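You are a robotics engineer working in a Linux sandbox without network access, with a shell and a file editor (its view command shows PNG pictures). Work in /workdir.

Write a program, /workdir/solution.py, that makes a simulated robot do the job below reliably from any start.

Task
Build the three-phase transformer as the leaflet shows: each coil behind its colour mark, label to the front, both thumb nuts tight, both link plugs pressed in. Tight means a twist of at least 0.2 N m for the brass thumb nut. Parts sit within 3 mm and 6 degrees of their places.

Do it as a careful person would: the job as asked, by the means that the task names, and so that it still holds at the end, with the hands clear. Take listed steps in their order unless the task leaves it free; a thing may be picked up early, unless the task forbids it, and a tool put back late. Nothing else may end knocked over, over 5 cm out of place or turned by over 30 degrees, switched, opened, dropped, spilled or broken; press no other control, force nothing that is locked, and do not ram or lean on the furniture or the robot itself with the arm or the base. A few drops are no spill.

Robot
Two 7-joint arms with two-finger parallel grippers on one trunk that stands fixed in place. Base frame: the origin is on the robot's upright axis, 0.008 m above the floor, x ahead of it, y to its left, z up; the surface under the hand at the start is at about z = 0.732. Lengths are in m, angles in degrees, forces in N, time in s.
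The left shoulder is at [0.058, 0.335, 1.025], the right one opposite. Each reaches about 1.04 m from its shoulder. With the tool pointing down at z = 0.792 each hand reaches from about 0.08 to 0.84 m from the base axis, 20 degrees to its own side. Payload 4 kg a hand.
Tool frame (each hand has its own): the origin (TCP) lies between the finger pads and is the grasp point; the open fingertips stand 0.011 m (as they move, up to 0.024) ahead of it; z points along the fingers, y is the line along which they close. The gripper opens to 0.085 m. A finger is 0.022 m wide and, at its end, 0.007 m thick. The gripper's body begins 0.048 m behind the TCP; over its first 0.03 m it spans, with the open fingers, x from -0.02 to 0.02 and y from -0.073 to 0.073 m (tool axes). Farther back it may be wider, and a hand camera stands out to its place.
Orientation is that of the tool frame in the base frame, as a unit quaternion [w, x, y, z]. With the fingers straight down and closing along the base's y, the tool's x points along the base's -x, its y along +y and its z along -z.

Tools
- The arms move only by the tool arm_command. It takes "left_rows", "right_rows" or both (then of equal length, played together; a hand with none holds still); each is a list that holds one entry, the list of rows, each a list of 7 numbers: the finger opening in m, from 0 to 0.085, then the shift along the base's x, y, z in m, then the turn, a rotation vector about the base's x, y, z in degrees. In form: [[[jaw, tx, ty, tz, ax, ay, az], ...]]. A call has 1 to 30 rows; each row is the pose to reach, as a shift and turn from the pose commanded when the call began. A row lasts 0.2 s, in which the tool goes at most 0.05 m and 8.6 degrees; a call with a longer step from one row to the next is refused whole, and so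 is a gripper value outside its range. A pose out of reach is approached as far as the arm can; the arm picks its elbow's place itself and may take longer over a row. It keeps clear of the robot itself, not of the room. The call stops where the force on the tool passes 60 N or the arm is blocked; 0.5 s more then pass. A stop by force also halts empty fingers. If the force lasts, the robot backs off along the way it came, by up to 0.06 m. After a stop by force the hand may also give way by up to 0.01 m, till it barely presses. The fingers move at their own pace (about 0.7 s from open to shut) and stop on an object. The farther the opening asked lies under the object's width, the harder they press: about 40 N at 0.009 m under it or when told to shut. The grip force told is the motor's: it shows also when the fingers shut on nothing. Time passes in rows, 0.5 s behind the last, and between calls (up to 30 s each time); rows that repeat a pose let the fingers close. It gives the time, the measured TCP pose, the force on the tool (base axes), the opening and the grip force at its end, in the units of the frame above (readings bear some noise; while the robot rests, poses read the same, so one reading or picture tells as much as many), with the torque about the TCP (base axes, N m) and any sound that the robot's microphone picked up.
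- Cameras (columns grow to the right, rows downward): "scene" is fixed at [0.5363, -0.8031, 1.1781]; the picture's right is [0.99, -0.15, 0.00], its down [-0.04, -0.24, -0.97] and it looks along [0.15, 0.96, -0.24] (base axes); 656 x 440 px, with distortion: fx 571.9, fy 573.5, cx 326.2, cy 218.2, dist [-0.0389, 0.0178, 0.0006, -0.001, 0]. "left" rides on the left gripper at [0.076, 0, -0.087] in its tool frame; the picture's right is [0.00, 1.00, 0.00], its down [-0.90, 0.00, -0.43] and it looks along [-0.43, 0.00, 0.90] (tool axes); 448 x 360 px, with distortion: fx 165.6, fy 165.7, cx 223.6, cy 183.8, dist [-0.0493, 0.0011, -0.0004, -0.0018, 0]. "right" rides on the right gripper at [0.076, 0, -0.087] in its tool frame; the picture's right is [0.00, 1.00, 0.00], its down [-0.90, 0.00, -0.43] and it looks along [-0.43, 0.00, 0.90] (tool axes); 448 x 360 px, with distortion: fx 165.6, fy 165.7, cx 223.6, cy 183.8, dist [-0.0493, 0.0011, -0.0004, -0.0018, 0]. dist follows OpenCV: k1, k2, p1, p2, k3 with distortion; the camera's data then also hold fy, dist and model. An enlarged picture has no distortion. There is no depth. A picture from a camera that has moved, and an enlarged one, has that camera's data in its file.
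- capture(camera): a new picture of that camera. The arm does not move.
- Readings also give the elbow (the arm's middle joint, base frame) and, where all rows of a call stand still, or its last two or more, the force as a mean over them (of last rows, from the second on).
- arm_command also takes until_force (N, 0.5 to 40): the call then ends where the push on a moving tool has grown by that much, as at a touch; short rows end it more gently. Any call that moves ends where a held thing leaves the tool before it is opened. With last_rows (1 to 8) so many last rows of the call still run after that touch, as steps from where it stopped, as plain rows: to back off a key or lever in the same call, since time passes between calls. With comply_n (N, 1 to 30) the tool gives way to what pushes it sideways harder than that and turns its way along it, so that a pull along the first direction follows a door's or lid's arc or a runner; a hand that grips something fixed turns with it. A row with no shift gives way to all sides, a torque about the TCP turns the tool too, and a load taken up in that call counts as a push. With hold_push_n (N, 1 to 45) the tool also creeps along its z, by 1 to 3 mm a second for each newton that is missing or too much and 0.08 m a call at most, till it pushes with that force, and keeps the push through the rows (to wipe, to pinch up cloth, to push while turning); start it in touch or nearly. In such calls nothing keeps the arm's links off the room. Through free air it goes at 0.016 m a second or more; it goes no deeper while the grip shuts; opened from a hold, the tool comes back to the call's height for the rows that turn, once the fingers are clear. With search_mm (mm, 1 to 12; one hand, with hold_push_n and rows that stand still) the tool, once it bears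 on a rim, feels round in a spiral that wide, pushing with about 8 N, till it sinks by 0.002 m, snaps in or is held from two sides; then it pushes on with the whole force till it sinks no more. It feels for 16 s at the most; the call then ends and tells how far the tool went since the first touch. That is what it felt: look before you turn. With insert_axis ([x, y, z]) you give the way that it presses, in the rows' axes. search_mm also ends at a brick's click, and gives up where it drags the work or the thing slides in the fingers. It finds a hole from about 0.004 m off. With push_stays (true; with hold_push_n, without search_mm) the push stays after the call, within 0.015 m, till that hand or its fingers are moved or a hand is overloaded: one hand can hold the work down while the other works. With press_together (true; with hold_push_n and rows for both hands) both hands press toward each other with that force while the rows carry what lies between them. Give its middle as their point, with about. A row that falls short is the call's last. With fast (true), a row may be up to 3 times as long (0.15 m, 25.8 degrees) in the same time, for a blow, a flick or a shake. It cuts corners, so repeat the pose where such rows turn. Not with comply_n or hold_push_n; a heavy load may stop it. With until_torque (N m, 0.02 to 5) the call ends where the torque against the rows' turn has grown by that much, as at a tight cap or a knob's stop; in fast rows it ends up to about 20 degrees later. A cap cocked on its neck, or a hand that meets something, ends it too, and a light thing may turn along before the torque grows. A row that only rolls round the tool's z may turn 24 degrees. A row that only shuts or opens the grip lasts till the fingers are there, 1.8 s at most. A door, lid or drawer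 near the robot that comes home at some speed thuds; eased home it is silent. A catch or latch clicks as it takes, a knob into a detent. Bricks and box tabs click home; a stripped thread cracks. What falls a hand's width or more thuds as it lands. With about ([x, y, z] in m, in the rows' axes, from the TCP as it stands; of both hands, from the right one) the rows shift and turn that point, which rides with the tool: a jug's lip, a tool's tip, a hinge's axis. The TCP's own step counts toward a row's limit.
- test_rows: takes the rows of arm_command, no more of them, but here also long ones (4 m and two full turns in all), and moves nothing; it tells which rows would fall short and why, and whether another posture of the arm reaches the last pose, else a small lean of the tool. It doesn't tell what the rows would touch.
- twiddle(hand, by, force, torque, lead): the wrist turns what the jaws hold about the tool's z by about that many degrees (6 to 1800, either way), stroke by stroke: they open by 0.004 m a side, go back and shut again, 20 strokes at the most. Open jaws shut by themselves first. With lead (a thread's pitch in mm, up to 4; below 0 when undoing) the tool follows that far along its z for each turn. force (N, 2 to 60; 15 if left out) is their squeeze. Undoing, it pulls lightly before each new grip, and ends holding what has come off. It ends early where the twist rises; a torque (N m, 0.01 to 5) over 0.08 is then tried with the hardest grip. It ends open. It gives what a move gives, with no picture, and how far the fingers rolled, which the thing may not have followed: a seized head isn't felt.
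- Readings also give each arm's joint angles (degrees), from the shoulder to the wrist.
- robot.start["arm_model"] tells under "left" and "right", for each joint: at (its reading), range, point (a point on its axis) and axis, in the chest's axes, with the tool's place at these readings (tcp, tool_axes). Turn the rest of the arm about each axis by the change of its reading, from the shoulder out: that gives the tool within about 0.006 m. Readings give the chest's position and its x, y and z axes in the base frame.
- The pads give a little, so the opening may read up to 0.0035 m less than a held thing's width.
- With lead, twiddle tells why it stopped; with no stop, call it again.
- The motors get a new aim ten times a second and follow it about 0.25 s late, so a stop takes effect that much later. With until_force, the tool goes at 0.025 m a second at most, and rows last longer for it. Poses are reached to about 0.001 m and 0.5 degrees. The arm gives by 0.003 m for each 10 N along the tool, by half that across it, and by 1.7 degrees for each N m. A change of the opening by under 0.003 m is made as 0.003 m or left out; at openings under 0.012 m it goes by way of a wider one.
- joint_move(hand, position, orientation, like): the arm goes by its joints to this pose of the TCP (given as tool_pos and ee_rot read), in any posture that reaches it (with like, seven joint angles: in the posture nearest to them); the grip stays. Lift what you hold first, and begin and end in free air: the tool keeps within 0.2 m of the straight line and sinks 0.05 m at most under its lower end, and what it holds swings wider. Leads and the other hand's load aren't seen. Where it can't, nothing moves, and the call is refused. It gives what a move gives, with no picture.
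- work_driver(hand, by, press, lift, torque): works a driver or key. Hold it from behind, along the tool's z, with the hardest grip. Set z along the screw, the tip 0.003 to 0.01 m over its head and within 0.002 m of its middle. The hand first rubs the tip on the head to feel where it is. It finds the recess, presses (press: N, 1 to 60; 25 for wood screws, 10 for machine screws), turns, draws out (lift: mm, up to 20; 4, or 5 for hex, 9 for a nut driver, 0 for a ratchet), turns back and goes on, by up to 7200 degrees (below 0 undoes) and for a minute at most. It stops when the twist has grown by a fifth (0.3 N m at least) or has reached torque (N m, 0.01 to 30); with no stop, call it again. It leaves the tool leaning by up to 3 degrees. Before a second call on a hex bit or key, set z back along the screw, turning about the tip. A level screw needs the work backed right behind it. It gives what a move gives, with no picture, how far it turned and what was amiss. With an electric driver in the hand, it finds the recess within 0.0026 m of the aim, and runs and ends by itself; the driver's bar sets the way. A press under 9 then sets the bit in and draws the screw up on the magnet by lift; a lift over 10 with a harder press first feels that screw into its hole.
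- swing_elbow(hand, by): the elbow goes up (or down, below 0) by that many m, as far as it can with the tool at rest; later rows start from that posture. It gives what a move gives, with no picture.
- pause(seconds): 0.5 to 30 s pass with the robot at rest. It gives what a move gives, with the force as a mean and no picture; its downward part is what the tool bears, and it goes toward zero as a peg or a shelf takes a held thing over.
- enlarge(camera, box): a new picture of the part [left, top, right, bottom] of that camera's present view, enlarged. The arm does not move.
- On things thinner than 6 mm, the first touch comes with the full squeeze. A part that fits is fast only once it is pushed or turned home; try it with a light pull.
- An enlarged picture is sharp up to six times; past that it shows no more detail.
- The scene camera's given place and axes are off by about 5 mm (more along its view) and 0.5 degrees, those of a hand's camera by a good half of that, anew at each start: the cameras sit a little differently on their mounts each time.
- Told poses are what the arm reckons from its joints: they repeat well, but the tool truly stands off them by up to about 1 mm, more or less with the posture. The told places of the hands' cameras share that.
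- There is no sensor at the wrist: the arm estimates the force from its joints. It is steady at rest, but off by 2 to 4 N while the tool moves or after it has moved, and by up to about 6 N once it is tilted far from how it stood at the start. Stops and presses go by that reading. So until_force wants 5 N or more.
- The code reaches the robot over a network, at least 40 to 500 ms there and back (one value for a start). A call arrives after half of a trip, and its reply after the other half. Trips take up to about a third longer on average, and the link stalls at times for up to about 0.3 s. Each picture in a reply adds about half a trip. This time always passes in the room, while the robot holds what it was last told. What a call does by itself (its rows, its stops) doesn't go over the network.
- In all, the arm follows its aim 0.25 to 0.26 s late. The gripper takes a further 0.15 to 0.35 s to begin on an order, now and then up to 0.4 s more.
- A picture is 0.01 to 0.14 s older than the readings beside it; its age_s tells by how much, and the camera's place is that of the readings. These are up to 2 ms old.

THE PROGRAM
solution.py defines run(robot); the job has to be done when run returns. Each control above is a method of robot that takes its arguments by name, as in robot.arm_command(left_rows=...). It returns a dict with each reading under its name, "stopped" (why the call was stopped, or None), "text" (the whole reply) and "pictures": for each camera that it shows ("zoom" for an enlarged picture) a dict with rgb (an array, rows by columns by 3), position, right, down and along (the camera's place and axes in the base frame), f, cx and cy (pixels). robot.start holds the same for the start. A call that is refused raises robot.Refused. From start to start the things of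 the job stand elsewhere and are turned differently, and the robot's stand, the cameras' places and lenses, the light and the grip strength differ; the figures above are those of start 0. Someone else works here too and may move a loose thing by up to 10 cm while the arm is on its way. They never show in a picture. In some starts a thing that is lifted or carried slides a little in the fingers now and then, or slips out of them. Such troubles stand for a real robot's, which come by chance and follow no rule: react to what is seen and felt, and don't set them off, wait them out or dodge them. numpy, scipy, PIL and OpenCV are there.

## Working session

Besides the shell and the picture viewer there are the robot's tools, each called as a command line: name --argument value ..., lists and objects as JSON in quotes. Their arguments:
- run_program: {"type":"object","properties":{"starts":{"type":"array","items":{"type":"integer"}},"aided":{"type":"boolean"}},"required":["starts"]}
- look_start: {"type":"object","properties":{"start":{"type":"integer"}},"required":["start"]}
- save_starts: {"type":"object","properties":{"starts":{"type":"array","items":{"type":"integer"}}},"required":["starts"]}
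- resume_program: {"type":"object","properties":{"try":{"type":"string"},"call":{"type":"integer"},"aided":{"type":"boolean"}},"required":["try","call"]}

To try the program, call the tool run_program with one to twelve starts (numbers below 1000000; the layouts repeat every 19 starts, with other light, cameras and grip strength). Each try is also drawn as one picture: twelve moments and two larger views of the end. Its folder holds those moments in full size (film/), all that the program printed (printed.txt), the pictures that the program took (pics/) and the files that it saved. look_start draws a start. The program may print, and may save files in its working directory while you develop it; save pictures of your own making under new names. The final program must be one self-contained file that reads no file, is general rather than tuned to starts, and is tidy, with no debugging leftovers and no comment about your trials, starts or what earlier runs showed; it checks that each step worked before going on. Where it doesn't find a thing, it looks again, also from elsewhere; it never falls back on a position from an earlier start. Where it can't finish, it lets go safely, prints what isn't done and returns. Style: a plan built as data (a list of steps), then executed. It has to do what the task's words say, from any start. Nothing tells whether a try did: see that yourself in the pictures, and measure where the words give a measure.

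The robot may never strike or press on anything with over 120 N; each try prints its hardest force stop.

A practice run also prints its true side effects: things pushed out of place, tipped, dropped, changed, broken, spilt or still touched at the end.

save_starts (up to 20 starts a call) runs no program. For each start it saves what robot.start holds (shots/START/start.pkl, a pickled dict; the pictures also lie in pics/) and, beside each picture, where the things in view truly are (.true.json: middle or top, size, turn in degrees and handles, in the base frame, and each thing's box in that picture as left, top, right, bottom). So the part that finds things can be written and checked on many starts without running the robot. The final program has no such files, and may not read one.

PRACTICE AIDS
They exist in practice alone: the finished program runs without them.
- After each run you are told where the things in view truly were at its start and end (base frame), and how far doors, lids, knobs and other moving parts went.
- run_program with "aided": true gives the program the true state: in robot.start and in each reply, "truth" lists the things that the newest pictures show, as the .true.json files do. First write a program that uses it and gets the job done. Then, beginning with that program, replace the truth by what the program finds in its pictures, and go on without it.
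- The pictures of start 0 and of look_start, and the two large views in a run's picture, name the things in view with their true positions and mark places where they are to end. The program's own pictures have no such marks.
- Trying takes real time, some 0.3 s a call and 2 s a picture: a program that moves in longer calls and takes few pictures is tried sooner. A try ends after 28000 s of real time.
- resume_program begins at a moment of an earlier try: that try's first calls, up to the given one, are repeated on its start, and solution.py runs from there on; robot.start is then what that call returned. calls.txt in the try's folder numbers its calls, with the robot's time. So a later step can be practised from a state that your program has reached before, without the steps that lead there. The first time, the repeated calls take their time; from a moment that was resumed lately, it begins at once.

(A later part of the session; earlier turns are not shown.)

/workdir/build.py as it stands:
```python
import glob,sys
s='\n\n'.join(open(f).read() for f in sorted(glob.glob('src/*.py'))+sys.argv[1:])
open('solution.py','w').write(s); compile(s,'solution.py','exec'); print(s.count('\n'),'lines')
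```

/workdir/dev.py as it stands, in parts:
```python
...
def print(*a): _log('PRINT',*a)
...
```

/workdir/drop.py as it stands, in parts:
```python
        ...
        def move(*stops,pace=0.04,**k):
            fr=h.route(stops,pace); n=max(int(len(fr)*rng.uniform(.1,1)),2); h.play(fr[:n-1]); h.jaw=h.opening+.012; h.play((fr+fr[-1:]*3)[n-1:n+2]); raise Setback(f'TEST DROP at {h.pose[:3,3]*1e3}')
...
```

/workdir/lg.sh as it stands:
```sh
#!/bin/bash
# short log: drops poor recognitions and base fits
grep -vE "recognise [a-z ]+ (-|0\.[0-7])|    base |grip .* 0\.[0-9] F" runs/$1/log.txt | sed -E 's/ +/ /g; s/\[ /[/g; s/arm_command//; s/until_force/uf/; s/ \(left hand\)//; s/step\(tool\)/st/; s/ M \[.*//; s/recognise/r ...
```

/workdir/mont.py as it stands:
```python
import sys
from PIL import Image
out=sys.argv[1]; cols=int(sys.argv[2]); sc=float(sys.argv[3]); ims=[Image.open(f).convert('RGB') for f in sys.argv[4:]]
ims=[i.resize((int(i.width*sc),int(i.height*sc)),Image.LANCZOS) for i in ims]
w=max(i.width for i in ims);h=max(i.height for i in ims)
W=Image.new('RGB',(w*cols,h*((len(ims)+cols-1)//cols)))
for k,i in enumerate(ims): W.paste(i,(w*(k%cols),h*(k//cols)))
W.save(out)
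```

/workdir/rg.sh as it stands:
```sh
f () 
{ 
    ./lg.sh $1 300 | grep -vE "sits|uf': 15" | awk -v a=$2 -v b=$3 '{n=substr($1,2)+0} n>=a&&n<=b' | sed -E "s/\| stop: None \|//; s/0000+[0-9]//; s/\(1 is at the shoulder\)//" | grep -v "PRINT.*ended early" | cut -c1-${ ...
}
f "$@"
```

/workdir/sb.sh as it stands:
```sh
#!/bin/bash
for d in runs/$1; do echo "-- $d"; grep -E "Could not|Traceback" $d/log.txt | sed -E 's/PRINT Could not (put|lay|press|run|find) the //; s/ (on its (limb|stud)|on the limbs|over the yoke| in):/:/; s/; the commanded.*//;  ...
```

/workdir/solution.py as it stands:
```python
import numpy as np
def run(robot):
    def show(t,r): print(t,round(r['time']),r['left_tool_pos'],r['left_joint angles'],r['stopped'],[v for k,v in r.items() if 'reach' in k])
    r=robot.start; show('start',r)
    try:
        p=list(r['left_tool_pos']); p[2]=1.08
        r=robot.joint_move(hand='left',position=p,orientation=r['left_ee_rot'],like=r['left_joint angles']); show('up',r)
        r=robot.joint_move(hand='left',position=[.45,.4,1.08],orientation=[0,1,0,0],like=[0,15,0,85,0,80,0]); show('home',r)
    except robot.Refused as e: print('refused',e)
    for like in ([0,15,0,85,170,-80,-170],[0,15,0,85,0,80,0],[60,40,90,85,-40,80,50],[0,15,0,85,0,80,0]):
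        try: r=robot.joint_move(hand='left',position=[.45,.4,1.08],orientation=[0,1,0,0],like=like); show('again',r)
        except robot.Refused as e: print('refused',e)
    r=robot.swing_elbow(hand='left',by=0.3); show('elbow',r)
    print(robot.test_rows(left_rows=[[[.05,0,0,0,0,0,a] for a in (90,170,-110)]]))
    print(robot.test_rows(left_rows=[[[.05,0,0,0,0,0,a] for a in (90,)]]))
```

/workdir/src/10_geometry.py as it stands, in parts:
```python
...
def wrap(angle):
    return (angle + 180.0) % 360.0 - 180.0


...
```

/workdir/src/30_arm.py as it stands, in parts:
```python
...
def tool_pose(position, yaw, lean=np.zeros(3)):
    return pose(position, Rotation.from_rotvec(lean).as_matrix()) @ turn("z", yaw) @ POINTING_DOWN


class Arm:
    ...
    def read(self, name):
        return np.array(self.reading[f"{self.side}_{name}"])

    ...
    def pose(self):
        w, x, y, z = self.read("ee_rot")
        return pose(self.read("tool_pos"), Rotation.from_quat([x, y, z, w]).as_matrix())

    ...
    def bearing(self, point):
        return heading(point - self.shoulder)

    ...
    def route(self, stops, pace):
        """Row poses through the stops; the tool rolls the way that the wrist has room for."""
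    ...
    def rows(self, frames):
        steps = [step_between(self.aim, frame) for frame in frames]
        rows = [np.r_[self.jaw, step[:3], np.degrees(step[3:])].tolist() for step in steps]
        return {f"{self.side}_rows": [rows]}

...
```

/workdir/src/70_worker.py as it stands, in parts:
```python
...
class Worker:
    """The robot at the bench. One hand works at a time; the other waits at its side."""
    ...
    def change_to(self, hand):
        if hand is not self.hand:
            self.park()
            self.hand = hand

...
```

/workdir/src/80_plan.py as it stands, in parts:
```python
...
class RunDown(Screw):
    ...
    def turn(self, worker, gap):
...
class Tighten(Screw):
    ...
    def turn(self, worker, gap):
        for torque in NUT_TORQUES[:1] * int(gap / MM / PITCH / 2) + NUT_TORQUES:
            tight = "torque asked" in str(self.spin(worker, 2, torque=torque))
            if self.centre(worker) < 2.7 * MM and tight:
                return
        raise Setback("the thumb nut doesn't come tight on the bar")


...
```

```bash
cd /workdir && ./sb.sh '027_*' | cut -c1-220
```

```text
-- runs/027_start1
[37 p15] yellow coil: TEST DROP at [568.9 308.2 959.1]
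[153 p56] green coil: TEST DROP at [587.9 293. 952.5]
[250 p91] red coil: TEST DROP at [576.5 185.3 909.9]
[305 p111] red coil: MEE (row 7 : the held thing left the tool
[342 p124] yoke: TEST DROP at [575.3 536. 945. ]
[380 p137] clamp bar: TEST DROP at [717.3 225.5 925.6]
[418 p150] left nut: TEST DROP at [567.9 346.2 947. ]
[457 p165] right nut: TEST DROP at [607.6 91.6 925.6]
[488 p178] right nut: the fingers met something on their way to the nut
[601 p221] left plug in: row 1 steps farther than a row can; nothing moved
[602 p221] left plug in: MEE (out of reach: row 6 (row 6: joint 6, 7 at its end (1 is at the shoulder); short by 0.008 m and 1.0 d
    x5
[617 p223] right plug in: MEE (out of reach: row 11 (row 11: joint 6, 7 at its end (1 is at the shoulder); short by 0.003 m and 5.
    x6
[631 p223] PRINT Could not take the hands clear: MEE (out of reach: row 2 (row 2: joint 6, 7 at its end (1 is at the shoulder); sh
    x6
-- runs/027_start12
[37 p15] yellow coil: TEST DROP at [640.6 366.5 933.8]
[91 p41] yellow coil: no loose yellow coil is in sight
    x5
[353 p164] green coil: TEST DROP at [648.3 304.2 899.5]
[372 p169] red coil: TEST DROP at [513.3 473.2 932.7]
[446 p197] yoke: TEST DROP at [642.6 341.8 928. ]
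[496 p223] yoke: the iron yoke doesn't line up
[516 p228] yoke: MEE (row 16 : the held thing left the tool
    x2
[555 p243] yoke: there is no way to take the iron yoke
    x2
[584 p250] clamp bar: TEST DROP at [647.4 309.2 918.1]
[668 p274] clamp bar: the clamp bar doesn't come to sit in its place
    x5
[1005 p373] left nut: TEST DROP at [655.4 315.3 926.4]
[1043 p393] left nut: the nut doesn't line up
    x5
[1222 p478] right nut: TEST DROP at [529. 245.5 875.5]
[1311 p514] plugs' holder: MEE (out of reach: row 4 (row 4: joint 1 at its end (1 is at the shoulder); short by 0.035 m and 2.0 de
    x6
[1335 p517] left plug in: TEST DROP at [589.9 185.3 886. ]
[1346 p521] left plug in: MEE (out of reach: row 9 (row 9: joint 1 at its end (1 is at the shoulder); short by 0.036 m and 5.0 deg
    x5
[1368 p524] right plug in: TEST DROP at [596.3 236.3 928.2]
[1386 p529] right plug in: MEE (row 4 : the held thing left the tool
[1397 p533] right plug in: there is no way to take the plug
    x4
-- runs/027_start13
[37 p15] yellow coil: TEST DROP at [590.3 411. 967.8]
[74 p28] green coil: TEST DROP at [703.3 446. 940.2]
[151 p56] red coil: TEST DROP at [608.8 188.7 939.8]
[187 p68] red coil: the fingers met something on their way to the red coil
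[248 p88] yoke: TEST DROP at [525.7 311.1 924.4]
[289 p103] clamp bar: TEST DROP at [623.4 263.3 934. ]
[323 p117] left nut: MEE (out of reach: row 6 (row 6: joint 7 at its end (1 is at the shoulder); short by 0.014 m and 6.0 degrees)
    x6
[347 p120] right nut: TEST DROP at [657.7 141. 919.5]
[417 p144] left plug in: TEST DROP at [529.8 247.2 918.2]
[430 p149] left plug in: the plug has moved
    x5
[492 p172] right plug in: TEST DROP at [542. 148.7 897.9]
-- runs/027_start16
[37 p15] yellow coil: TEST DROP at [561.8 580.3 936.3]
[76 p27] yellow coil: MEE (row 11 : the held thing left the tool
[160 p60] green coil: TEST DROP at [634.2 543.7 882.2]
[241 p90] red coil: TEST DROP at [590.9 375.1 893.7]
[318 p118] yoke: TEST DROP at [422.5 685.1 909.2]
[331 p121] yoke: MEE (row 10 : the held thing left the tool
[368 p134] clamp bar: TEST DROP at [708.4 500.9 907.4]
[405 p147] left nut: TEST DROP at [602.6 474.4 917.9]
[444 p160] right nut: TEST DROP at [624.3 291.1 912. ]
[457 p163] right nut: MEE (row 3 : the held thing left the tool
[501 p178] left plug in: TEST DROP at [497.3 446.8 874.3]
[546 p191] right plug in: TEST DROP at [544. 247.9 893.9]
-- runs/027_start2
[37 p15] yellow coil: TEST DROP at [627.7 420.3 964.8]
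[82 p30] green coil: TEST DROP at [719.4 412.2 878.4]
[108 p41] green coil: the fingers met something on their way to the green coil
    x2
[211 p77] red coil: TEST DROP at [377.9 264.2 937.9]
[292 p107] yoke: TEST DROP at [658.5 593. 932.2]
[331 p120] clamp bar: TEST DROP at [607.3 262.5 920.3]
[353 p127] left nut: TEST DROP at [617.9 249. 930.2]
[448 p168] right nut: TEST DROP at [705.2 54.5 925.2]
[514 p200] right nut: no loose nut is in sight
[594 p237] right nut: the fingers missed the nut
[664 p271] right nut: no loose nut is in sight
[742 p308] right nut: the nut has moved
[786 p327] right nut: the fingers missed the nut
[829 p344] left plug in: TEST DROP at [537.3 290.3 837.8]
[871 p357] right plug in: TEST DROP at [528.5 236.2 905.8]
-- runs/027_start4
[37 p15] yellow coil: TEST DROP at [574.5 322.9 906.6]
[55 p20] green coil: TEST DROP at [615.1 374. 935. ]
[71 p25] green coil: MEE (row 9 : the held thing left the tool
[85 p30] green coil: the fingers met something on their way to the green coil
[173 p59] red coil: TEST DROP at [470.1 272.3 934.4]
[210 p74] red coil: MEE (row 9 : the held thing left the tool
[224 p79] red coil: the red coil has moved
[242 p84] red coil: MEE (row 7 : the held thing left the tool
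[301 p104] yoke: TEST DROP at [568.5 320. 929.1]
[354 p125] clamp bar: TEST DROP at [624.9 269.4 910.8]
[438 p149] clamp bar: the clamp bar doesn't come to sit in its place
    x5
[775 p248] left nut: TEST DROP at [674.4 220.4 867.1]
[829 p269] right nut: TEST DROP at [652.2 170.6 909.3]
[885 p289] right nut: MEE (row 9 : the held thing left the tool
[943 p317] right nut: no loose nut is in sight
[959 p324] right nut: the nut has moved
[998 p341] right nut: the fingers missed the nut
[1010 p346] right nut: the nut has moved
[1028 p351] left plug in: TEST DROP at [550.3 164. 922.8]
[1038 p355] left plug in: there is no way to take the plug
    x5
[1093 p374] right plug in: TEST DROP at [515. 226.4 852.6]
-- runs/027_start6
[35 p15] yellow coil: MEE (row 8 : the held thing left the tool
[49 p18] yellow coil: TEST DROP at [606.6 384.1 940.2]
[151 p62] green coil: MEE (out of reach: row 6 (row 6: joint 7 at its end (1 is at the shoulder); short by 0.014 m and 6.0 degrees
    x6
[175 p65] red coil: TEST DROP at [590.9 172.3 955.8]
[228 p83] red coil: MEE (out of reach: row 15 (row 15: joint 6, 7 at its end (1 is at the shoulder); short by 0.009 m and 4.0 degr
    x5
[235 p83] yoke: TEST DROP at [366.4 265. 943.3]
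[266 p95] clamp bar: MEE (out of reach: row 7 (row 7: joint 7 at its end (1 is at the shoulder); short by 0.013 m and 8.0 degrees)
    x6
[288 p98] left nut: MEE (row 8 : the held thing left the tool
[302 p101] left nut: TEST DROP at [651.3 104.9 920.9]
[315 p104] left nut: MEE (row 5 : the held thing left the tool
[322 p106] left nut: MEE (out of reach: row 8 (row 8: joint 7 at its end (1 is at the shoulder); short by 0.004 m and 1.0 degrees)
    x3
[333 p108] right nut: MEE (out of reach: row 6 (row 6: joint 7 at its end (1 is at the shoulder); short by 0.028 m and 5.0 degrees
    x5
[343 p108] right nut: MEE (out of reach: row 2 (row 2: joint 6, 7 at its end (1 is at the shoulder); short by 0.013 m and 0.0 degr
[362 p113] left plug in: TEST DROP at [534.5 220.4 929.7]
[391 p122] left plug in: MEE (out of reach: row 8 (row 8: the arm would meet the robot's body; short by 0.036 m and 4.0 degrees))
    x5
[413 p125] right plug in: TEST DROP at [533.8 95.1 861.1]
-- runs/027_start9
[37 p15] yellow coil: TEST DROP at [591.1 308.8 948.2]
[113 p43] green coil: TEST DROP at [664.3 288.1 911.1]
[155 p58] red coil: TEST DROP at [502.2 308.5 947.1]
[205 p78] red coil: the red coil has moved
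[250 p93] yoke: TEST DROP at [590.5 202.4 922.6]
[291 p108] clamp bar: TEST DROP at [694.7 138.4 948.4]
[328 p121] left nut: TEST DROP at [592. 284. 942.]
[370 p136] right nut: TEST DROP at [593.3 106.7 943.4]
[429 p159] left plug in: TEST DROP at [510.9 228. 936.7]
[521 p188] right plug in: TEST DROP at [523.1 50.5 906.2]
```

```bash
cd /workdir && ls runs/027_start13 | grep -v pkl | head -30; sed -n 318,326p runs/027_start13/calls.txt | cut -c1-400; ./rg.sh 027_start13 310 347 220
```

```text
calls.txt
film
film.png
log.txt
pics
printed.txt
relief_0029.png
relief_0043.png
relief_0066.png
relief_0100.png
relief_0120.png
relief_0143.png
relief_0161.png
relief_0183.png
relief_0197.png
relief_0216.png
relief_0240.png
relief_0258.png
relief_0281.png
relief_0299.png
relief_0322.png
relief_0339.png
relief_0357.png
relief_0379.png
relief_0408.png
relief_0428.png
relief_0440.png
relief_0452.png
relief_0464.png
relief_0476.png
318 760.3 s enlarge
319 765.0 s arm_command
320 765.3 s enlarge
321 767.9 s arm_command
322 768.2 s enlarge
323 785.8 s arm_command
324 787.6 s arm_command
325 788.6 s arm_command
326 790.5 s arm_command
[312 p113 t751] fol clamp bar 1.20 col 0.34 st [0. -0.1 0.2 -0. 0.2 0. ] err [0. -0.6 -3.5] dyaw -0 tilt 0/4
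[315 p114 t756]  {'uf': 8} | stop: row 7: TOUCH | [603.2 255.1 876.1] F [1.7, 1.0, 2.3]
[315 p114 t756] sink 8 gap -1.9 [1.7 1. 2.3]
[318 p115 t760] fol clamp bar 1.92 col 0.94 st [1. -0.3 -1.4 -0.1 -1.2 0. ] err [0. -0.4 -0.9] dyaw 0 tilt 1/0
[318 p115 t760] ===== put the left nut on its stud
[322 p117 t768] rec nut 1.51 col 0.75 err [0.1 0.1 0.3] dyaw -127 tilt 0/0
[322 p117 t768] rec nut 0.89 col 0.00 err [0.1 0.2 1.1] dyaw -84 tilt 0/0
[322 p117 t768] leg left last tips [-0. -0.8 4.6] w 0.026 | pick lean 7 roll 54 tipped 0 | put lean 7 roll -116 2.1s
[323 p117 t786]  {}  {'left hand out of reach, approached as far as the arm can': 'row 6 (row 6: joint 7 at its end ; short by 0.014 m and 6.0 degrees)'} [721.8 153.6 875.8] F [0.7, -1.4, 0.3]
[325 p117 t789]  {}  {'left hand out of reach, approached as far as the arm can': 'row 1 (row 1: joint 7 at its end ; short by 0.006 m and 0.0 degrees)'} [721.3 152.5 884.7] F [1.5, -1.0, -0.6]
[327 p117 t792]  {}  {'left hand out of reach, approached as far as the arm can': 'row 1 (row 1: joint 7 at its end ; short by 0.003 m and 0.0 degrees)'} [720.7 152.2 894.7] F [1.5, -0.2, -1.1]
[329 p117 t794]  {}  {'left hand out of reach, approached as far as the arm can': 'row 1 (row 1: joint 7 at its end ; short by 0.003 m and 0.0 degrees)'} [719.2 151.5 902.9] F [0.7, -0.8, -0.5]
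[331 p117 t797]  {}  {'left hand out of reach, approached as far as the arm can': 'row 1 (row 1: joint 7 at its end ; short by 0.005 m and 0.0 degrees)'} [718.8 151.3 910.4] F [1.2, -0.9, -1.2]
[333 p117 t800]  {}  {'left hand out of reach, approached as far as the arm can': 'row 1 (row 1: joint 7 at its end ; short by 0.008 m and 0.0 degrees)'} [717.9 150.3 917.3] F [0.9, 0.2, -0.5]
[335 p117 t802]  {}  {'left hand out of reach, approached as far as the arm can': 'row 1 (row 1: joint 7 at its end ; short by 0.005 m and 0.0 degrees)'} [717.1 149.3 924.3] F [1.4, 0.0, -0.9]
[335 p117 t802] ===== put the right nut on its stud
[339 p119 t808] rec nut 1.52 col 0.79 err [0.3 0. 0.8] dyaw -168 tilt 0/0
[339 p119 t808] rec nut 0.85 col 0.00 err [0.3 0. 1.6] dyaw 174 tilt 0/0
[339 p119 t808] leg left last tips [-0. -0.8 4.6] w 0.026 | pick lean 8 roll 13 tipped 0 | put lean 7 roll -97 2.1s
[341 p120 t827] fol nut 1.85 col 0.98 st [-0.2 0.1 0.4 -0.2 0.2 -0. ] err [0.2 -0. 0.4] dyaw -168 tilt 0/0
[344 p120 t835] grip 14.0 -> 25.4 47.6 F [-0.5 0.1 1.3]
[347 p120 t843]  {}  {'heard': 'thud'} [657.7 141. 919.5] F [2.0, -0.6, 0.0]
[347 p120 t843] PRINT Could not put the right nut on its stud: TEST DROP at [657.7 141. 919.5]
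```

```bash
cd /workdir && ./rg.sh 027_start1 560 604 220; cat runs/028_start6/printed.txt | cut -c1-250 | head -40
```

```text
[561 p204 t1492] fol nut 1.71 col 0.97 st [0.7 -0.1 -0.5 0.1 0.7 -0.1] err [-0. 0.2 -0.9] dyaw -102 tilt 0/0
[561 p204 t1492] ===== find the plugs' holder
[586 p216 t1543] survey
[590 p218 t1551] rec plug holder 1.27 col 0.68 at [537.9 59.8 759.3] yaw -177 tilt 0
[590 p218 t1551] ===== press the left plug in
[594 p220 t1558] rec plug 1.70 col 0.76 err [0.1 0.2 -0.7] dyaw -180 tilt 0/0
[594 p220 t1558] rec plug 1.76 col 0.84 err [0. 0.1 -0.5] dyaw 0 tilt 0/0
[594 p220 t1558] rec plug 1.70 col 0.76 err [0.1 0.2 -0.7] dyaw 0 tilt 0/0
[594 p220 t1558] rec plug 1.77 col 0.84 err [0. 0.1 -0.5] dyaw -180 tilt 0/0
[594 p220 t1558] rec plug 1.70 col 0.76 err [0.1 0.2 -0.7] dyaw -180 tilt 0/0
[594 p220 t1558] rec plug 1.70 col 0.76 err [0.1 0.2 -0.7] dyaw 0 tilt 0/0
[594 p220 t1558] leg left last tips [-0. -0. 15.] w 0.031 | pick lean 0 roll 35 tipped 180 | put lean 0 roll -168 3.1s
[596 p221 t1580] fol plug 1.83 col 0.90 st [-0.1 -0.1 -0.8 0.1 0.2 -0.1] err [-0.1 0.3 0. ] dyaw -180 tilt 0/0
[599 p221 t1587] grip 19.0 -> 30.9 45.9 F [-0.9 -1.8 0.4]
[601 p221 t1594]  {}  {'left hand out of reach, approached as far as the arm can': 'row 14 (row 14: joint 6, 7 at its end ; short by 0.006 m and 5.0 degrees)'} [507.9 153.3 901.7] F [-1.6, -1.9, 0.2]
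[601 p221 t1594] PRINT Could not press the left plug in: row 1 steps farther than a row can; nothing moved
[602 p221 t1596]  {}  {'left hand out of reach, approached as far as the arm can': 'row 6 (row 6: joint 6, 7 at its end ; short by 0.008 m and 1.0 degrees)', 'heard': 'thud'} [505.2 151.8 938.7] F [-2.0, -1.1, -0.9]
[604 p221 t1598]  {}  {'left hand out of reach, approached as far as the arm can': 'row 2 (row 2: joint 6, 7 at its end ; short by 0.008 m and 0.0 degrees)'} [503.2 151.9 960.9] F [-1.0, -1.6, 0.2]
start 325 [0.7075, 0.4314, 0.8835] [13.3, 72.6, 87.9, 48.3, 104.7, -99.8, -175.6] None ['row 6 (row 6: joint 7 at its end (1 is at the shoulder); short by 0.014 m and 6.0 degrees)']
refused it found no way there; nothing moved
again 329 [0.4501, 0.3994, 1.08] [10.7, 12.1, 26.6, 87.6, 174.5, -81.8, -164.0] None []
again 341 [0.4506, 0.3998, 1.0802] [-11.9, 11.8, -2.0, 86.9, 0.4, 81.3, 9.8] None []
again 345 [0.45, 0.3996, 1.0801] [45.0, 30.2, 90.1, 88.5, -30.2, 91.6, 44.3] None []
again 350 [0.4503, 0.4001, 1.0801] [-11.0, 11.9, -0.6, 86.7, 0.0, 81.6, 10.4] None []
elbow 351 [0.4502, 0.4, 1.0801] [-10.9, 11.9, -0.6, 86.7, 0.0, 81.6, 10.4] None ['row 1']
{'stopped': None, 'text': 'every row is in reach', 'every row is in reach': '', 'pictures': {}}
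{'stopped': None, 'text': 'every row is in reach', 'every row is in reach': '', 'pictures': {}}
```

```bash
cd /workdir && for d in runs/01[4-9]_* runs/02[0-7]_*; do [ -f $d/log.txt ] && awk -v d=$d '/=====/{s=$0; sub(/.*===== /,"",s)} /^.*\] grip /{g=$1; gt=$3} /held thing left/ && !/PRINT/{p=$0; sub(/.*\| /,"",p); sub(/ F.*/,"",p); print d, s, "| grip",g,gt,"slip",$1,$3, p}' $d/log.txt; done | sed 's/runs\///; s/  */ /g' | cut -c1-170
```

```text
016_start10 put the green coil on its limb | grip [88 t197] slip [90 t203] [638.7 162. 879.2]
016_start10 put the green coil on its limb | grip [128 t295] slip [131 t304] [523.7 364.4 849.6]
016_start10 put the green coil on its limb | grip [143 t331] slip [145 t336] [658.4 135.5 881. ]
016_start10 put the right thumb nut on its stud | grip [334 t973] slip [335 t976] [ 718.2 -100.1 836.9]
016_start10 press the left link plug in | grip [437 t1437] slip [439 t1442] [494.7 146.6 836. ]
016_start16 put the green coil on its limb | grip [57 t122] slip [59 t126] [701.8 672.8 823.9]
016_start17 put the green coil on its limb | grip [58 t129] slip [61 t139] [479.6 187.5 840.3]
016_start17 put the green coil on its limb | grip [288 t712] slip [289 t715] [479.5 190. 834.5]
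017_start10 press the left link plug in | grip [39 t88] slip [41 t92] [593.7 -76.9 870.5]
017_start7 press the left link plug in | grip [62 t130] slip [64 t136] [522.2 180.1 864.6]
018_start4 put the yellow coil on its limb | grip [34 t69] slip [36 t74] {'heard': 'thud'} [572.6 369.4 949. ]
018_start6 put the red coil on its limb | grip [80 t154] slip [81 t155] [468. 421.8 825.8]
018_start7 put the green coil on its limb | grip [76 t160] slip [78 t164] [383.3 218.4 870.5]
019_start17 put the green coil on its limb | grip [59 t131] slip [65 t144] [477.3 184.4 826.7]
019_start7 put the green coil on its limb | grip [76 t158] slip [78 t162] [374.8 218.9 869.9]
024_start209 lay the yoke on the limbs | grip [121 t228] slip [122 t230] [635.4 614.6 804.1]
024_start209 put the left thumb nut on its stud | grip [195 t353] slip [196 t354] [829.7 239.4 789.8]
024_start210 put the red coil on its limb | grip [80 t150] slip [81 t152] [457. 417.9 839.4]
024_start213 put the yellow coil on its limb | grip [34 t70] slip [36 t74] [566.9 448.4 932.9]
024_start213 put the red coil on its limb | grip [172 t415] slip [174 t420] {'heard': 'thud'} [365.2 318.6 930.9]
024_start213 put the left thumb nut on its stud | grip [293 t678] slip [294 t681] [750.4 115.8 826.2]
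027_start1 put the red coil on its limb | grip [303 t731] slip [305 t736] {'heard': 'thud'} [366.3 126.4 968.6]
027_start12 lay the yoke on the limbs | grip [514 t1218] slip [516 t1224] [564.8 294.6 879.1]
027_start12 lay the yoke on the limbs | grip [547 t1293] slip [549 t1299] [648.4 301.7 887.7]
027_start12 press the right link plug in | grip [1383 t3511] slip [1386 t3520] [568.4 247.1 831.1]
027_start16 put the yellow coil on its limb | grip [74 t186] slip [76 t192] {'heard': 'thud'} [436.4 398.8 943. ]
027_start16 lay the yoke on the limbs | grip [329 t772] slip [331 t777] {'heard': 'thud'} [468.1 610.7 921. ]
027_start16 put the right thumb nut on its stud | grip [455 t1132] slip [457 t1136] [640.1 281.6 887.7]
027_start4 put the green coil on its limb | grip [70 t166] slip [71 t169] [652.6 366.1 856.9]
027_start4 put the red coil on its limb | grip [209 t514] slip [210 t516] [432. 256.6 827.9]
027_start4 put the red coil on its limb | grip [240 t602] slip [242 t606] [362.1 250.6 820.1]
027_start4 put the right thumb nut on its stud | grip [884 t2249] slip [885 t2251] [342.6 225.2 820.6]
027_start6 put the yellow coil on its limb | grip [34 t67] slip [35 t69] [608.1 405.8 827. ]
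027_start6 put the left thumb nut on its stud | grip [287 t609] slip [288 t611] [643.1 65.9 828.9]
027_start6 put the left thumb nut on its stud | grip [313 t698] slip [315 t702] {'heard': 'thud'} [661.6 69.3 898.7]
```

```bash
cd /workdir && ls shots/8 shots/8/pics; python3 mont.py tmp/a.png 3 1.2 shots/8/pics/*right.png shots/11/pics/*right.png shots/6/pics/*right.png
```

```text
shots/8:
pics
start.pkl

shots/8/pics:
000_left.json
000_left.png
000_left.true.json
000_right.json
000_right.png
000_right.true.json
000_scene.json
000_scene.png
000_scene.true.json
```

View /workdir/tmp/a.png

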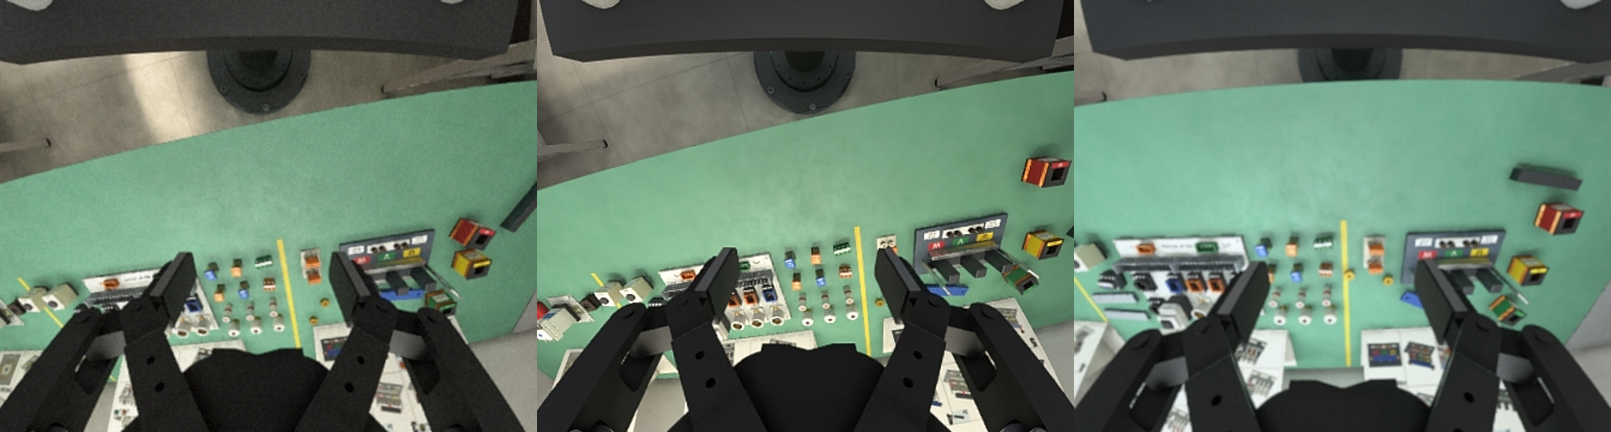

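```bash
cd /workdir && python3 build.py && cat >> solution.py <<'EOF'

def run(robot):
    w=Worker(robot); w.change_to(w.hands[0])
    def show(tag,h): print(tag,h.reading['time'],np.round(h.pose[:3,3],3),h.read('joint angles'))
    def jm(h,fr,like):
        x,y,z,ww=Rotation.from_matrix(fr[:3,:3]).as_quat()
        try:
            h.reading=robot.joint_move(hand=h.side,position=fr[:3,3].tolist(),orientation=[ww,x,y,z],like=list(like)); h.aim=h.pose
            show('  jm',h)
        except robot.Refused as e: print('  refused',e)
    def test(h,stops):
        fr=h.route(stops,0.1); k=np.linspace(0,len(fr)-1,min(len(fr),30)).round().astype(int)
        r=robot.test_rows(**h.rows([fr[i] for i in k])); print('  test',{a:b for a,b in r.items() if a not in('text','pictures')})
    for h in w.hands:
        w.change_to(h)
        p=np.array([.42,h.outward*.47,1.08]); home=lambda r=0: tool_pose(p,h.bearing(p)+r)
        h.move(home()); show('home',h)
        for roll in (0,100,-120):
            jm(h,home(roll),[0,15,0,85,175,-80,wrap(h.roll_sign*roll+180)])
            for r in (-60,60): test(h,[home(roll+r)])
            jm(h,home(roll),[0,15,0,85,0,80,h.roll_sign*roll])
        q=np.array([.40,h.outward*.25,.93])
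        for path in ([(45,0),(0,0)],[(45,20),(0,0)],[(45,45),(0,0)],[(50,30),(50,-30),(0,0)],[(55,10),(45,90),(0,0)]):
            h.move(tool_pose(q,h.bearing(q)))
            for lean,d in path:
                v=(turn('z',h.bearing(q)+d)[:3,1])*-np.radians(lean)
                g=tool_pose(q,h.bearing(q),v); test(h,[g])
                try: h.move(g)
                except Setback as e: print(e)
                show(f'lean {lean} {d}',h)
            try: h.move(home())
            except Setback as e: print(e)
            show('home',h)
            if abs(h.read('joint angles')[4])>90: jm(h,home(),[0,15,0,85,0,80,0])
        for r in (150,175,184,0):
            try: h.move(home(r/2),home(r))
            except Setback as e: print(e)
            show(f'roll {r}',h)
EOF
```

```text
1829 lines
```

run_program --starts '[13]' --aided true

```text
start 13: the program ran to its end; ended at 334 s after 115 calls; force stops 0; side effects: none; picture: runs/029_start13/film.png
truly, at the start (base frame, m): yellow coil middle [0.587, 0.461, 0.763], turned -79.0 degrees; green coil middle [0.726, 0.49, 0.763], turned -77.0 degrees; red coil middle [0.508, 0.463, 0.763], turned -93.0 degrees; iron yoke middle [0.389, 0.419, 0.749], turned -38.0 degrees; clamp bar middle [0.726, 0.331, 0.745], turned -63.0 degrees; brass thumb nut middle [0.758, 0.108, 0.745], turned -107.0 degrees; link plug middle [0.551, 0.06, 0.764], turned -85.0 degrees; brass thumb nut middle [0.678, 0.01, 0.745], turned -81.0 degrees; link plug middle [0.601, 0.064, 0.764], turned -85.0 degrees; blue plug-in relay middle [0.563, -0.183, 0.758], turned -77.0 degrees; orange plug-in relay middle [0.635, -0.177, 0.758], turned -95.0 degrees; transformer base middle [0.584, 0.248, 0.805],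 turned -85.0 degrees; orange plug-in relay middle [0.557, -0.119, 0.758], turned -91.0 degrees; fuse cartridge middle [0.707, -0.17, 0.762], turned -85.0 degrees
truly, at the end (base frame, m): yellow coil middle [0.587, 0.461, 0.763], turned -79.0 degrees; green coil middle [0.726, 0.49, 0.763], turned -77.0 degrees; red coil middle [0.508, 0.463, 0.763], turned -93.0 degrees; iron yoke middle [0.389, 0.419, 0.749], turned -38.0 degrees; clamp bar middle [0.726, 0.331, 0.745], turned -63.0 degrees; brass thumb nut middle [0.758, 0.108, 0.745], turned -107.0 degrees; link plug middle [0.551, 0.06, 0.764], turned -85.0 degrees; brass thumb nut middle [0.678, 0.01, 0.745], turned -81.0 degrees; link plug middle [0.601, 0.064, 0.764], turned -85.0 degrees; green practice plug middle [0.114, 0.672, 0.744], turned 5.0 degrees; transformer base middle [0.584, 0.248, 0.805], turned -85.0 degrees
_top_z': [0.737, 0.752]}, {'name': 'brass thumb nut', 'centre': [0.758, 0.108, 0.745], 'size': [0.026, 0.026, 0.016], 'yaw': -107.0, 'tilt': 0, 'foot_top_z': [0.737, 0.753]}, {'name': 'link plug', 'centre': [0.551, 0.06, 0.764], 'size': [0.031, 0.013, 0.035], 'yaw': -85.0, 'tilt': 0, 'foot_top_z': [0.746, 0.781]}, {'name': 'brass thumb nut', 'centre': [0.678, 0.01, 0.745], 'size': [0.026, 0.026, 0.016], 'yaw': -81.0, 'tilt': 0, 'foot_top_z': [0.737, 0.753]}, {'name': 'link plug', 'centre': [0.601, 0.064, 0.764], 'size': [0.031, 0.013, 0.035], 'yaw': -85.0, 'tilt': 0, 'foot_top_z': [0.746, 0.781]}, {'name': 'blue plug-in relay', 'centre': [0.563, -0.183, 0.758], 'size': [0.021, 0.027, 0.041], 'yaw': -77.0, 'tilt': 0, 'foot_top_z': [0.737, 0.778]}, {'name': 'orange plug-in relay', 'centre': [0.557, -0.119, 0.758], 'size': [0.021, 0.027, 0.041], 'yaw': -91.0, 'tilt': 0, 'foot_top_z': [0.737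, 0.778]}, {'name': 'orange plug-in relay', 'centre': [0.635, -0.177, 0.758], 'size': [0.021, 0.027, 0.041], 'yaw': -95.0, 'tilt': 0, 'foot_top_z': [0.737, 0.778]}, {'name': 'green terminal block', 'centre': [0.551, -0.054, 0.752], 'size': [0.041, 0.018, 0.03], 'yaw': -79.0, 'tilt': 0, 'foot_top_z': [0.737, 0.767]}, {'name': 'blue plug-in relay', 'centre': [0.629, -0.113, 0.758], 'size': [0.021, 0.027, 0.041], 'yaw': -80.0, 'tilt': 0, 'foot_top_z': [0.737, 0.778]}, {'name': 'orange terminal block', 'centre': [0.623, -0.047, 0.752], 'size': [0.03, 0.018, 0.03], 'yaw': -92.0, 'tilt': 0, 'foot_top_z': [0.737, 0.767]}, {'name': 'fuse cartridge', 'centre': [0.707, -0.17, 0.762], 'size': [0.021, 0.021, 0.05], 'yaw': -85.0, 'tilt': 0, 'foot_top_z': [0.737, 0.787]}]}
a move ended early (out of reach: row 6 (row 6: joint 1, 5 at its end (1 is at the shoulder); short by 0.001 m and 6.0 degrees))
lean 0 0 297.2 [ 0.4   -0.251  0.931] [ 175.1  -14.1  169.5  114.5  175.5  -52.3 -168.6]
a move ended early (out of reach: row 3 (row 3: joint 3, 5 at its end (1 is at the shoulder); short by 0.029 m and 4.0 degrees))
home 298.6 [ 0.405 -0.321  0.978] [ 169.2   -9.9  175.3  109.2  175.5  -62.  -168.8]
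  jm 310.4 [ 0.42 -0.47  1.08] [-12.2  10.3  11.2  88.8  -1.9  81.2   2.9]
roll 150 315.6 [ 0.42  -0.471  1.08 ] [-26.4  10.5  -6.1  88.5   1.3  80.9 149.6]
roll 175 320.4 [ 0.42  -0.47   1.079] [-29.   10.9  -9.2  88.3   1.8  81.2 174.2]
roll 184 327.3 [ 0.42 -0.47  1.08] [-53.   14.4 -40.9  87.5   9.4  81.8 175.1]
roll 0 334.2 [ 0.421 -0.47   1.08 ] [-30.4  11.  -11.2  88.2   2.2  81.2  -1.5]
```

```bash
cd /workdir && sed -E "s/, 'truth': .*//; s/\(1 is at the shoulder\)//g; s/'stopped': None, //; s/ +/ /g" runs/029_start13/printed.txt | grep -v "every row is in reach" | cut -c1-330
```

```text
home 6.9 [0.42 0.47 1.08] [ 0. 10.4 26.3 89.4 -4.6 81.1 6.1]
 jm 20.8 [0.42 0.47 1.08] [ 5.2 11. 33.1 89.5 173.7 -81.4 -172.3]
 jm 36.0 [0.42 0.47 1.08] [-12.8 10.3 10.6 88.9 -1.9 81.1 2.9]
 refused it found no way there; nothing moved
 jm 42.9 [0.42 0.47 1.08] [ -9.8 10.1 14.3 89.2 -2.4 80.8 -96.3]
 jm 55.4 [0.42 0.47 1.08] [ -2.3 10.4 23.5 89.4 175.8 -81. -54.7]
 jm 72.5 [0.42 0.471 1.08 ] [-15. 10.2 8.1 88.9 -1.5 80.9 122.7]
 test {'left hand would fall short': 'row 5, 6 (row 5: joint 4 at its end ; short by 0.0 m and 5.0 degrees; no clear posture reaches the last pose from here; it does with the tool turned by [-5.0, 12.0, -8.0] degrees about the base axes)'
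a move ended early (out of reach: row 5 (row 5: joint 4 at its end ; short by 0.0 m and 5.0 degrees))
lean 45 0 78.2 [0.4 0.249 0.93 ] [ 16.2 -0.3 3.7 144.6 -13.3 3. 14.4]
lean 0 0 80.8 [0.4 0.25 0.93] [ 1.340e+01 1.400e+01 5.000e-01 1.139e+02 -1.000e-01 5.210e+01
 1.100e+00]
home 83.2 [0.42 0.47 1.08] [-7.6 10.4 16.8 89. -2.8 81.2 4.1]
 test {'left hand would fall short': 'row 6 (row 6: joint 4 at its end ; short by 0.0 m and 9.0 degrees; no clear posture reaches the last pose from here; it does with the tool turned by [10.0, -4.0, 10.0] degrees about the base axes)'
a move ended early (out of reach: row 6 (row 6: joint 4 at its end ; short by 0.0 m and 9.0 degrees))
lean 45 20 89.4 [0.401 0.25 0.93 ] [ 18.3 3. -13.6 144.9 85.4 21.8 -96.7]
lean 0 0 92.7 [0.4 0.25 0.93] [-10.2 16.3 -28.8 113.4 9.9 52.5 -9.6]
home 95.2 [0.42 0.471 1.081] [-32. 10.8 -12.8 88.3 2.4 80.9 -1.4]
lean 45 45 100.6 [0.401 0.251 0.93 ] [ 36. 15.7 -17.9 138.9 74. 51.9 -100.7]
lean 0 0 103.5 [0.401 0.25 0.93 ] [-19.9 19. -41.8 112.9 15.7 53.7 -15.6]
home 106.0 [0.42 0.47 1.08] [-43.5 11.9 -27.4 88.3 5.4 80.8 -4.9]
 test {'left hand would fall short': 'row 7 (row 7: joint 4 at its end ; short by 0.0 m and 7.0 degrees; no clear posture reaches the last pose from here; it does with the tool turned by [10.0, -5.0, 10.0] degrees about the base axes)'
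a move ended early (out of reach: row 7 (row 7: joint 4 at its end ; short by 0.0 m and 7.0 degrees))
lean 50 30 112.2 [0.4 0.25 0.93] [ -5.7 17.2 -59.9 144.9 88.1 53.2 -111.8]
 test {'left hand would fall short': 'row 1, 2, 3, 4, 5, 6 (row 1: joint 4 at its end ; short by 0.0 m and 7.0 degrees; no clear posture reaches the last pose from here; it does with the tool turned by [-11.0, 0.0, -10.0] degrees about the base axes)'
a move ended early (out of reach: row 1 (row 1: joint 4 at its end ; short by 0.0 m and 7.0 degrees))
lean 50 -30 113.7 [0.4 0.25 0.93] [ -9.6 19.6 -65.8 145.1 88.5 56.5 -112.6]
lean 0 0 116.5 [0.4 0.25 0.93] [-40. 43.6 -86.5 112.5 46.1 71.3 -49. ]
home 118.9 [0.42 0.47 1.08] [-72.6 38.2 -94.1 87.1 38.2 94.7 -39.4]
 test {'left hand would fall short': 'row 5, 6, 7 (row 5: joint 4 at its end ; short by 0.001 m and 4.0 degrees; no clear posture reaches the last pose from here; it does with the tool turned by [17.0, -6.0, 24.0] degrees about the base axes)'
a move ended early (out of reach: row 5 (row 5: joint 4 at its end ; short by 0.001 m and 4.0 degrees))
lean 55 10 123.8 [0.4 0.25 0.931] [-53.2 15.8 -86.6 144.9 92.7 29.6 -97.8]
lean 45 90 126.7 [0.4 0.249 0.93 ] [ 11.2 41.5 -52.5 109.3 55.7 94.4 -75.6]
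lean 0 0 129.2 [0.401 0.25 0.929] [-38.8 38. -80.2 112.5 41.6 66.7 -44. ]
home 131.6 [0.42 0.471 1.08 ] [-73. 32.6 -86.4 87. 32.3 90.4 -33.3]
roll 150 136.7 [0.42 0.47 1.08] [ -55.8 15. -45. 87.5 10.8 81.9 -160.5]
roll 175 141.8 [0.42 0.47 1.08] [ -26.6 10.6 -6.2 88.4 1. 81. -175.4]
roll 184 148.8 [0.42 0.47 1.079] [ 9.3 11.3 38.4 89.8 -7.1 81.4 -175.1]
roll 0 155.6 [0.42 0.47 1.08] [-9.6 10.2 14.4 89. -2.3 81.1 3.1]
home 163.3 [ 0.42 -0.47 1.08] [ 3.1 10.9 30.4 89.3 -5.5 81.5 7.3]
 jm 177.5 [ 0.42 -0.47 1.08] [ 5.2 10.9 33.1 89.5 173.8 -81.4 -172.2]
 jm 192.4 [ 0.42 -0.47 1.08] [-13.6 10.3 9.8 88.9 -1.9 81. 3.1]
 jm 204.0 [ 0.42 -0.47 1.08] [ 6.5 11. 34.5 89.5 173.7 -81.4 -72.3]
 jm 220.2 [ 0.42 -0.47 1.08] [-16.7 10.4 5.6 88.6 -0.9 81.2 101.9]
 jm 230.2 [ 0.42 -0.47 1.08] [ -1.9 10.6 24. 89.2 175.6 -81.3 65.5]
 test {'right hand would fall short': 'row 18, 19, 20, 21, 22, 23, 24, 25 (row 18: joint 5, 7 at its end ; short by 0.002 m and 69.0 degrees; another posture of the arm reaches the last pose)'
 refused it found no way there; nothing moved
 test {'right hand would fall short': 'row 5, 6 (row 5: joint 4 at its end ; short by 0.0 m and 5.0 degrees; no clear posture reaches the last pose from here; it does with the tool turned by [-10.0, 8.0, -8.0] degrees about the base axes)'
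a move ended early (out of reach: row 5 (row 5: joint 4 at its end ; short by 0.0 m and 5.0 degrees))
lean 45 0 241.0 [ 0.4 -0.25 0.93] [ 50.2 -1.5 38. 145.3 175.1 -3.2 -173. ]
lean 0 0 244.0 [ 0.4 -0.25 0.93] [ 42.8 15.4 37.1 115. 168.1 -53.2 -165.7]
home 246.4 [ 0.421 -0.47 1.08 ] [ 35.7 27.1 88.2 89.9 153. -89.5 -148. ]
 refused it found no way there; nothing moved
 test {'right hand would fall short': 'row 6 (row 6: joint 4 at its end ; short by 0.0 m and 10.0 degrees; no clear posture reaches the last pose from here; it does with the tool turned by [11.0, 1.0, 10.0] degrees about the base axes)'
a move ended early (out of reach: row 6 (row 6: joint 4 at its end ; short by 0.0 m and 10.0 degrees))
lean 45 20 252.1 [ 0.4 -0.25 0.93] [ 62.2 3.2 73. 144.6 105.5 -27.4 -89.4]
lean 0 0 254.8 [ 0.4 -0.25 0.93] [ 69.7 30.8 81.2 116. 145.5 -63.2 -138.6]
home 257.2 [ 0.42 -0.47 1.081] [ 36.5 27.2 89.5 90.4 152.7 -89.2 -147.6]
 refused it found no way there; nothing moved
lean 45 45 262.6 [ 0.4 -0.25 0.93] [ 16.1 20.3 52.6 139.3 107.2 -66.1 -74.5]
lean 0 0 265.2 [ 0.4 -0.25 0.93] [ 70. 31.8 82.3 115.8 144.7 -64. -138.1]
home 267.7 [ 0.42 -0.47 1.08] [ 36.2 27.2 89.3 90.4 152.4 -89.4 -147.1]
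 refused it found no way there; nothing moved
 test {'right hand would fall short': 'row 7 (row 7: joint 4 at its end ; short by 0.0 m and 9.0 degrees; no clear posture reaches the last pose from here; it does with the tool turned by [11.0, 0.0, 10.0] degrees about the base axes)'
a move ended early (out of reach: row 7 (row 7: joint 4 at its end ; short by 0.0 m and 9.0 degrees))
lean 50 30 273.8 [ 0.4 -0.25 0.93] [ 16.1 8.1 37.8 144.7 99.4 -41.6 -75.3]
 test {'right hand would fall short': 'row 2, 3, 4, 5, 6 (row 2: joint 4 at its end ; short by 0.001 m and 7.0 degrees; no clear posture reaches the last pose from here; it does with the tool turned by [-10.0, -5.0, -10.0] degrees about the base axes)'
a move ended early (out of reach: row 2 (row 2: joint 4 at its end ; short by 0.001 m and 7.0 degrees))
lean 50 -30 280.1 [ 0.401 -0.25 0.931] [-76.1 23.5 -85.3 144.9 106.8 4.7 -92.6]
lean 0 0 284.1 [ 0.401 -0.25 0.93 ] [ 28. 13.9 18.1 114.7 174.6 -52. -173. ]
home 286.6 [ 0.42 -0.469 1.08 ] [ 36.2 25.7 86.8 90.2 154.4 -88.5 -149.6]
 refused it found no way there; nothing moved
 test {'right hand would fall short': 'row 5, 6, 7 (row 5: joint 4 at its end ; short by 0.0 m and 7.0 degrees; no clear posture reaches the last pose from here; it does with the tool turned by [18.0, 2.0, 24.0] degrees about the base axes)'
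a move ended early (out of reach: row 5 (row 5: joint 4 at its end ; short by 0.0 m and 7.0 degrees))
lean 55 10 291.6 [ 0.399 -0.251 0.93 ] [107. 3.9 111.9 145. 110.3 -19.5 -98. ]
lean 45 90 294.7 [ 0.401 -0.25 0.93 ] [ 128.9 -37.1 136.3 110.5 162.1 -62.1 -145.1]
 test {'right hand would fall short': 'row 6 (row 6: joint 1, 5 at its end ; short by 0.001 m and 6.0 degrees; another posture of the arm reaches the last pose)'
a move ended early (out of reach: row 6 (row 6: joint 1, 5 at its end ; short by 0.001 m and 6.0 degrees))
lean 0 0 297.2 [ 0.4 -0.251 0.931] [ 175.1 -14.1 169.5 114.5 175.5 -52.3 -168.6]
a move ended early (out of reach: row 3 (row 3: joint 3, 5 at its end ; short by 0.029 m and 4.0 degrees))
home 298.6 [ 0.405 -0.321 0.978] [ 169.2 -9.9 175.3 109.2 175.5 -62. -168.8]
 jm 310.4 [ 0.42 -0.47 1.08] [-12.2 10.3 11.2 88.8 -1.9 81.2 2.9]
roll 150 315.6 [ 0.42 -0.471 1.08 ] [-26.4 10.5 -6.1 88.5 1.3 80.9 149.6]
roll 175 320.4 [ 0.42 -0.47 1.079] [-29. 10.9 -9.2 88.3 1.8 81.2 174.2]
roll 184 327.3 [ 0.42 -0.47 1.08] [-53. 14.4 -40.9 87.5 9.4 81.8 175.1]
roll 0 334.2 [ 0.421 -0.47 1.08 ] [-30.4 11. -11.2 88.2 2.2 81.2 -1.5]
```

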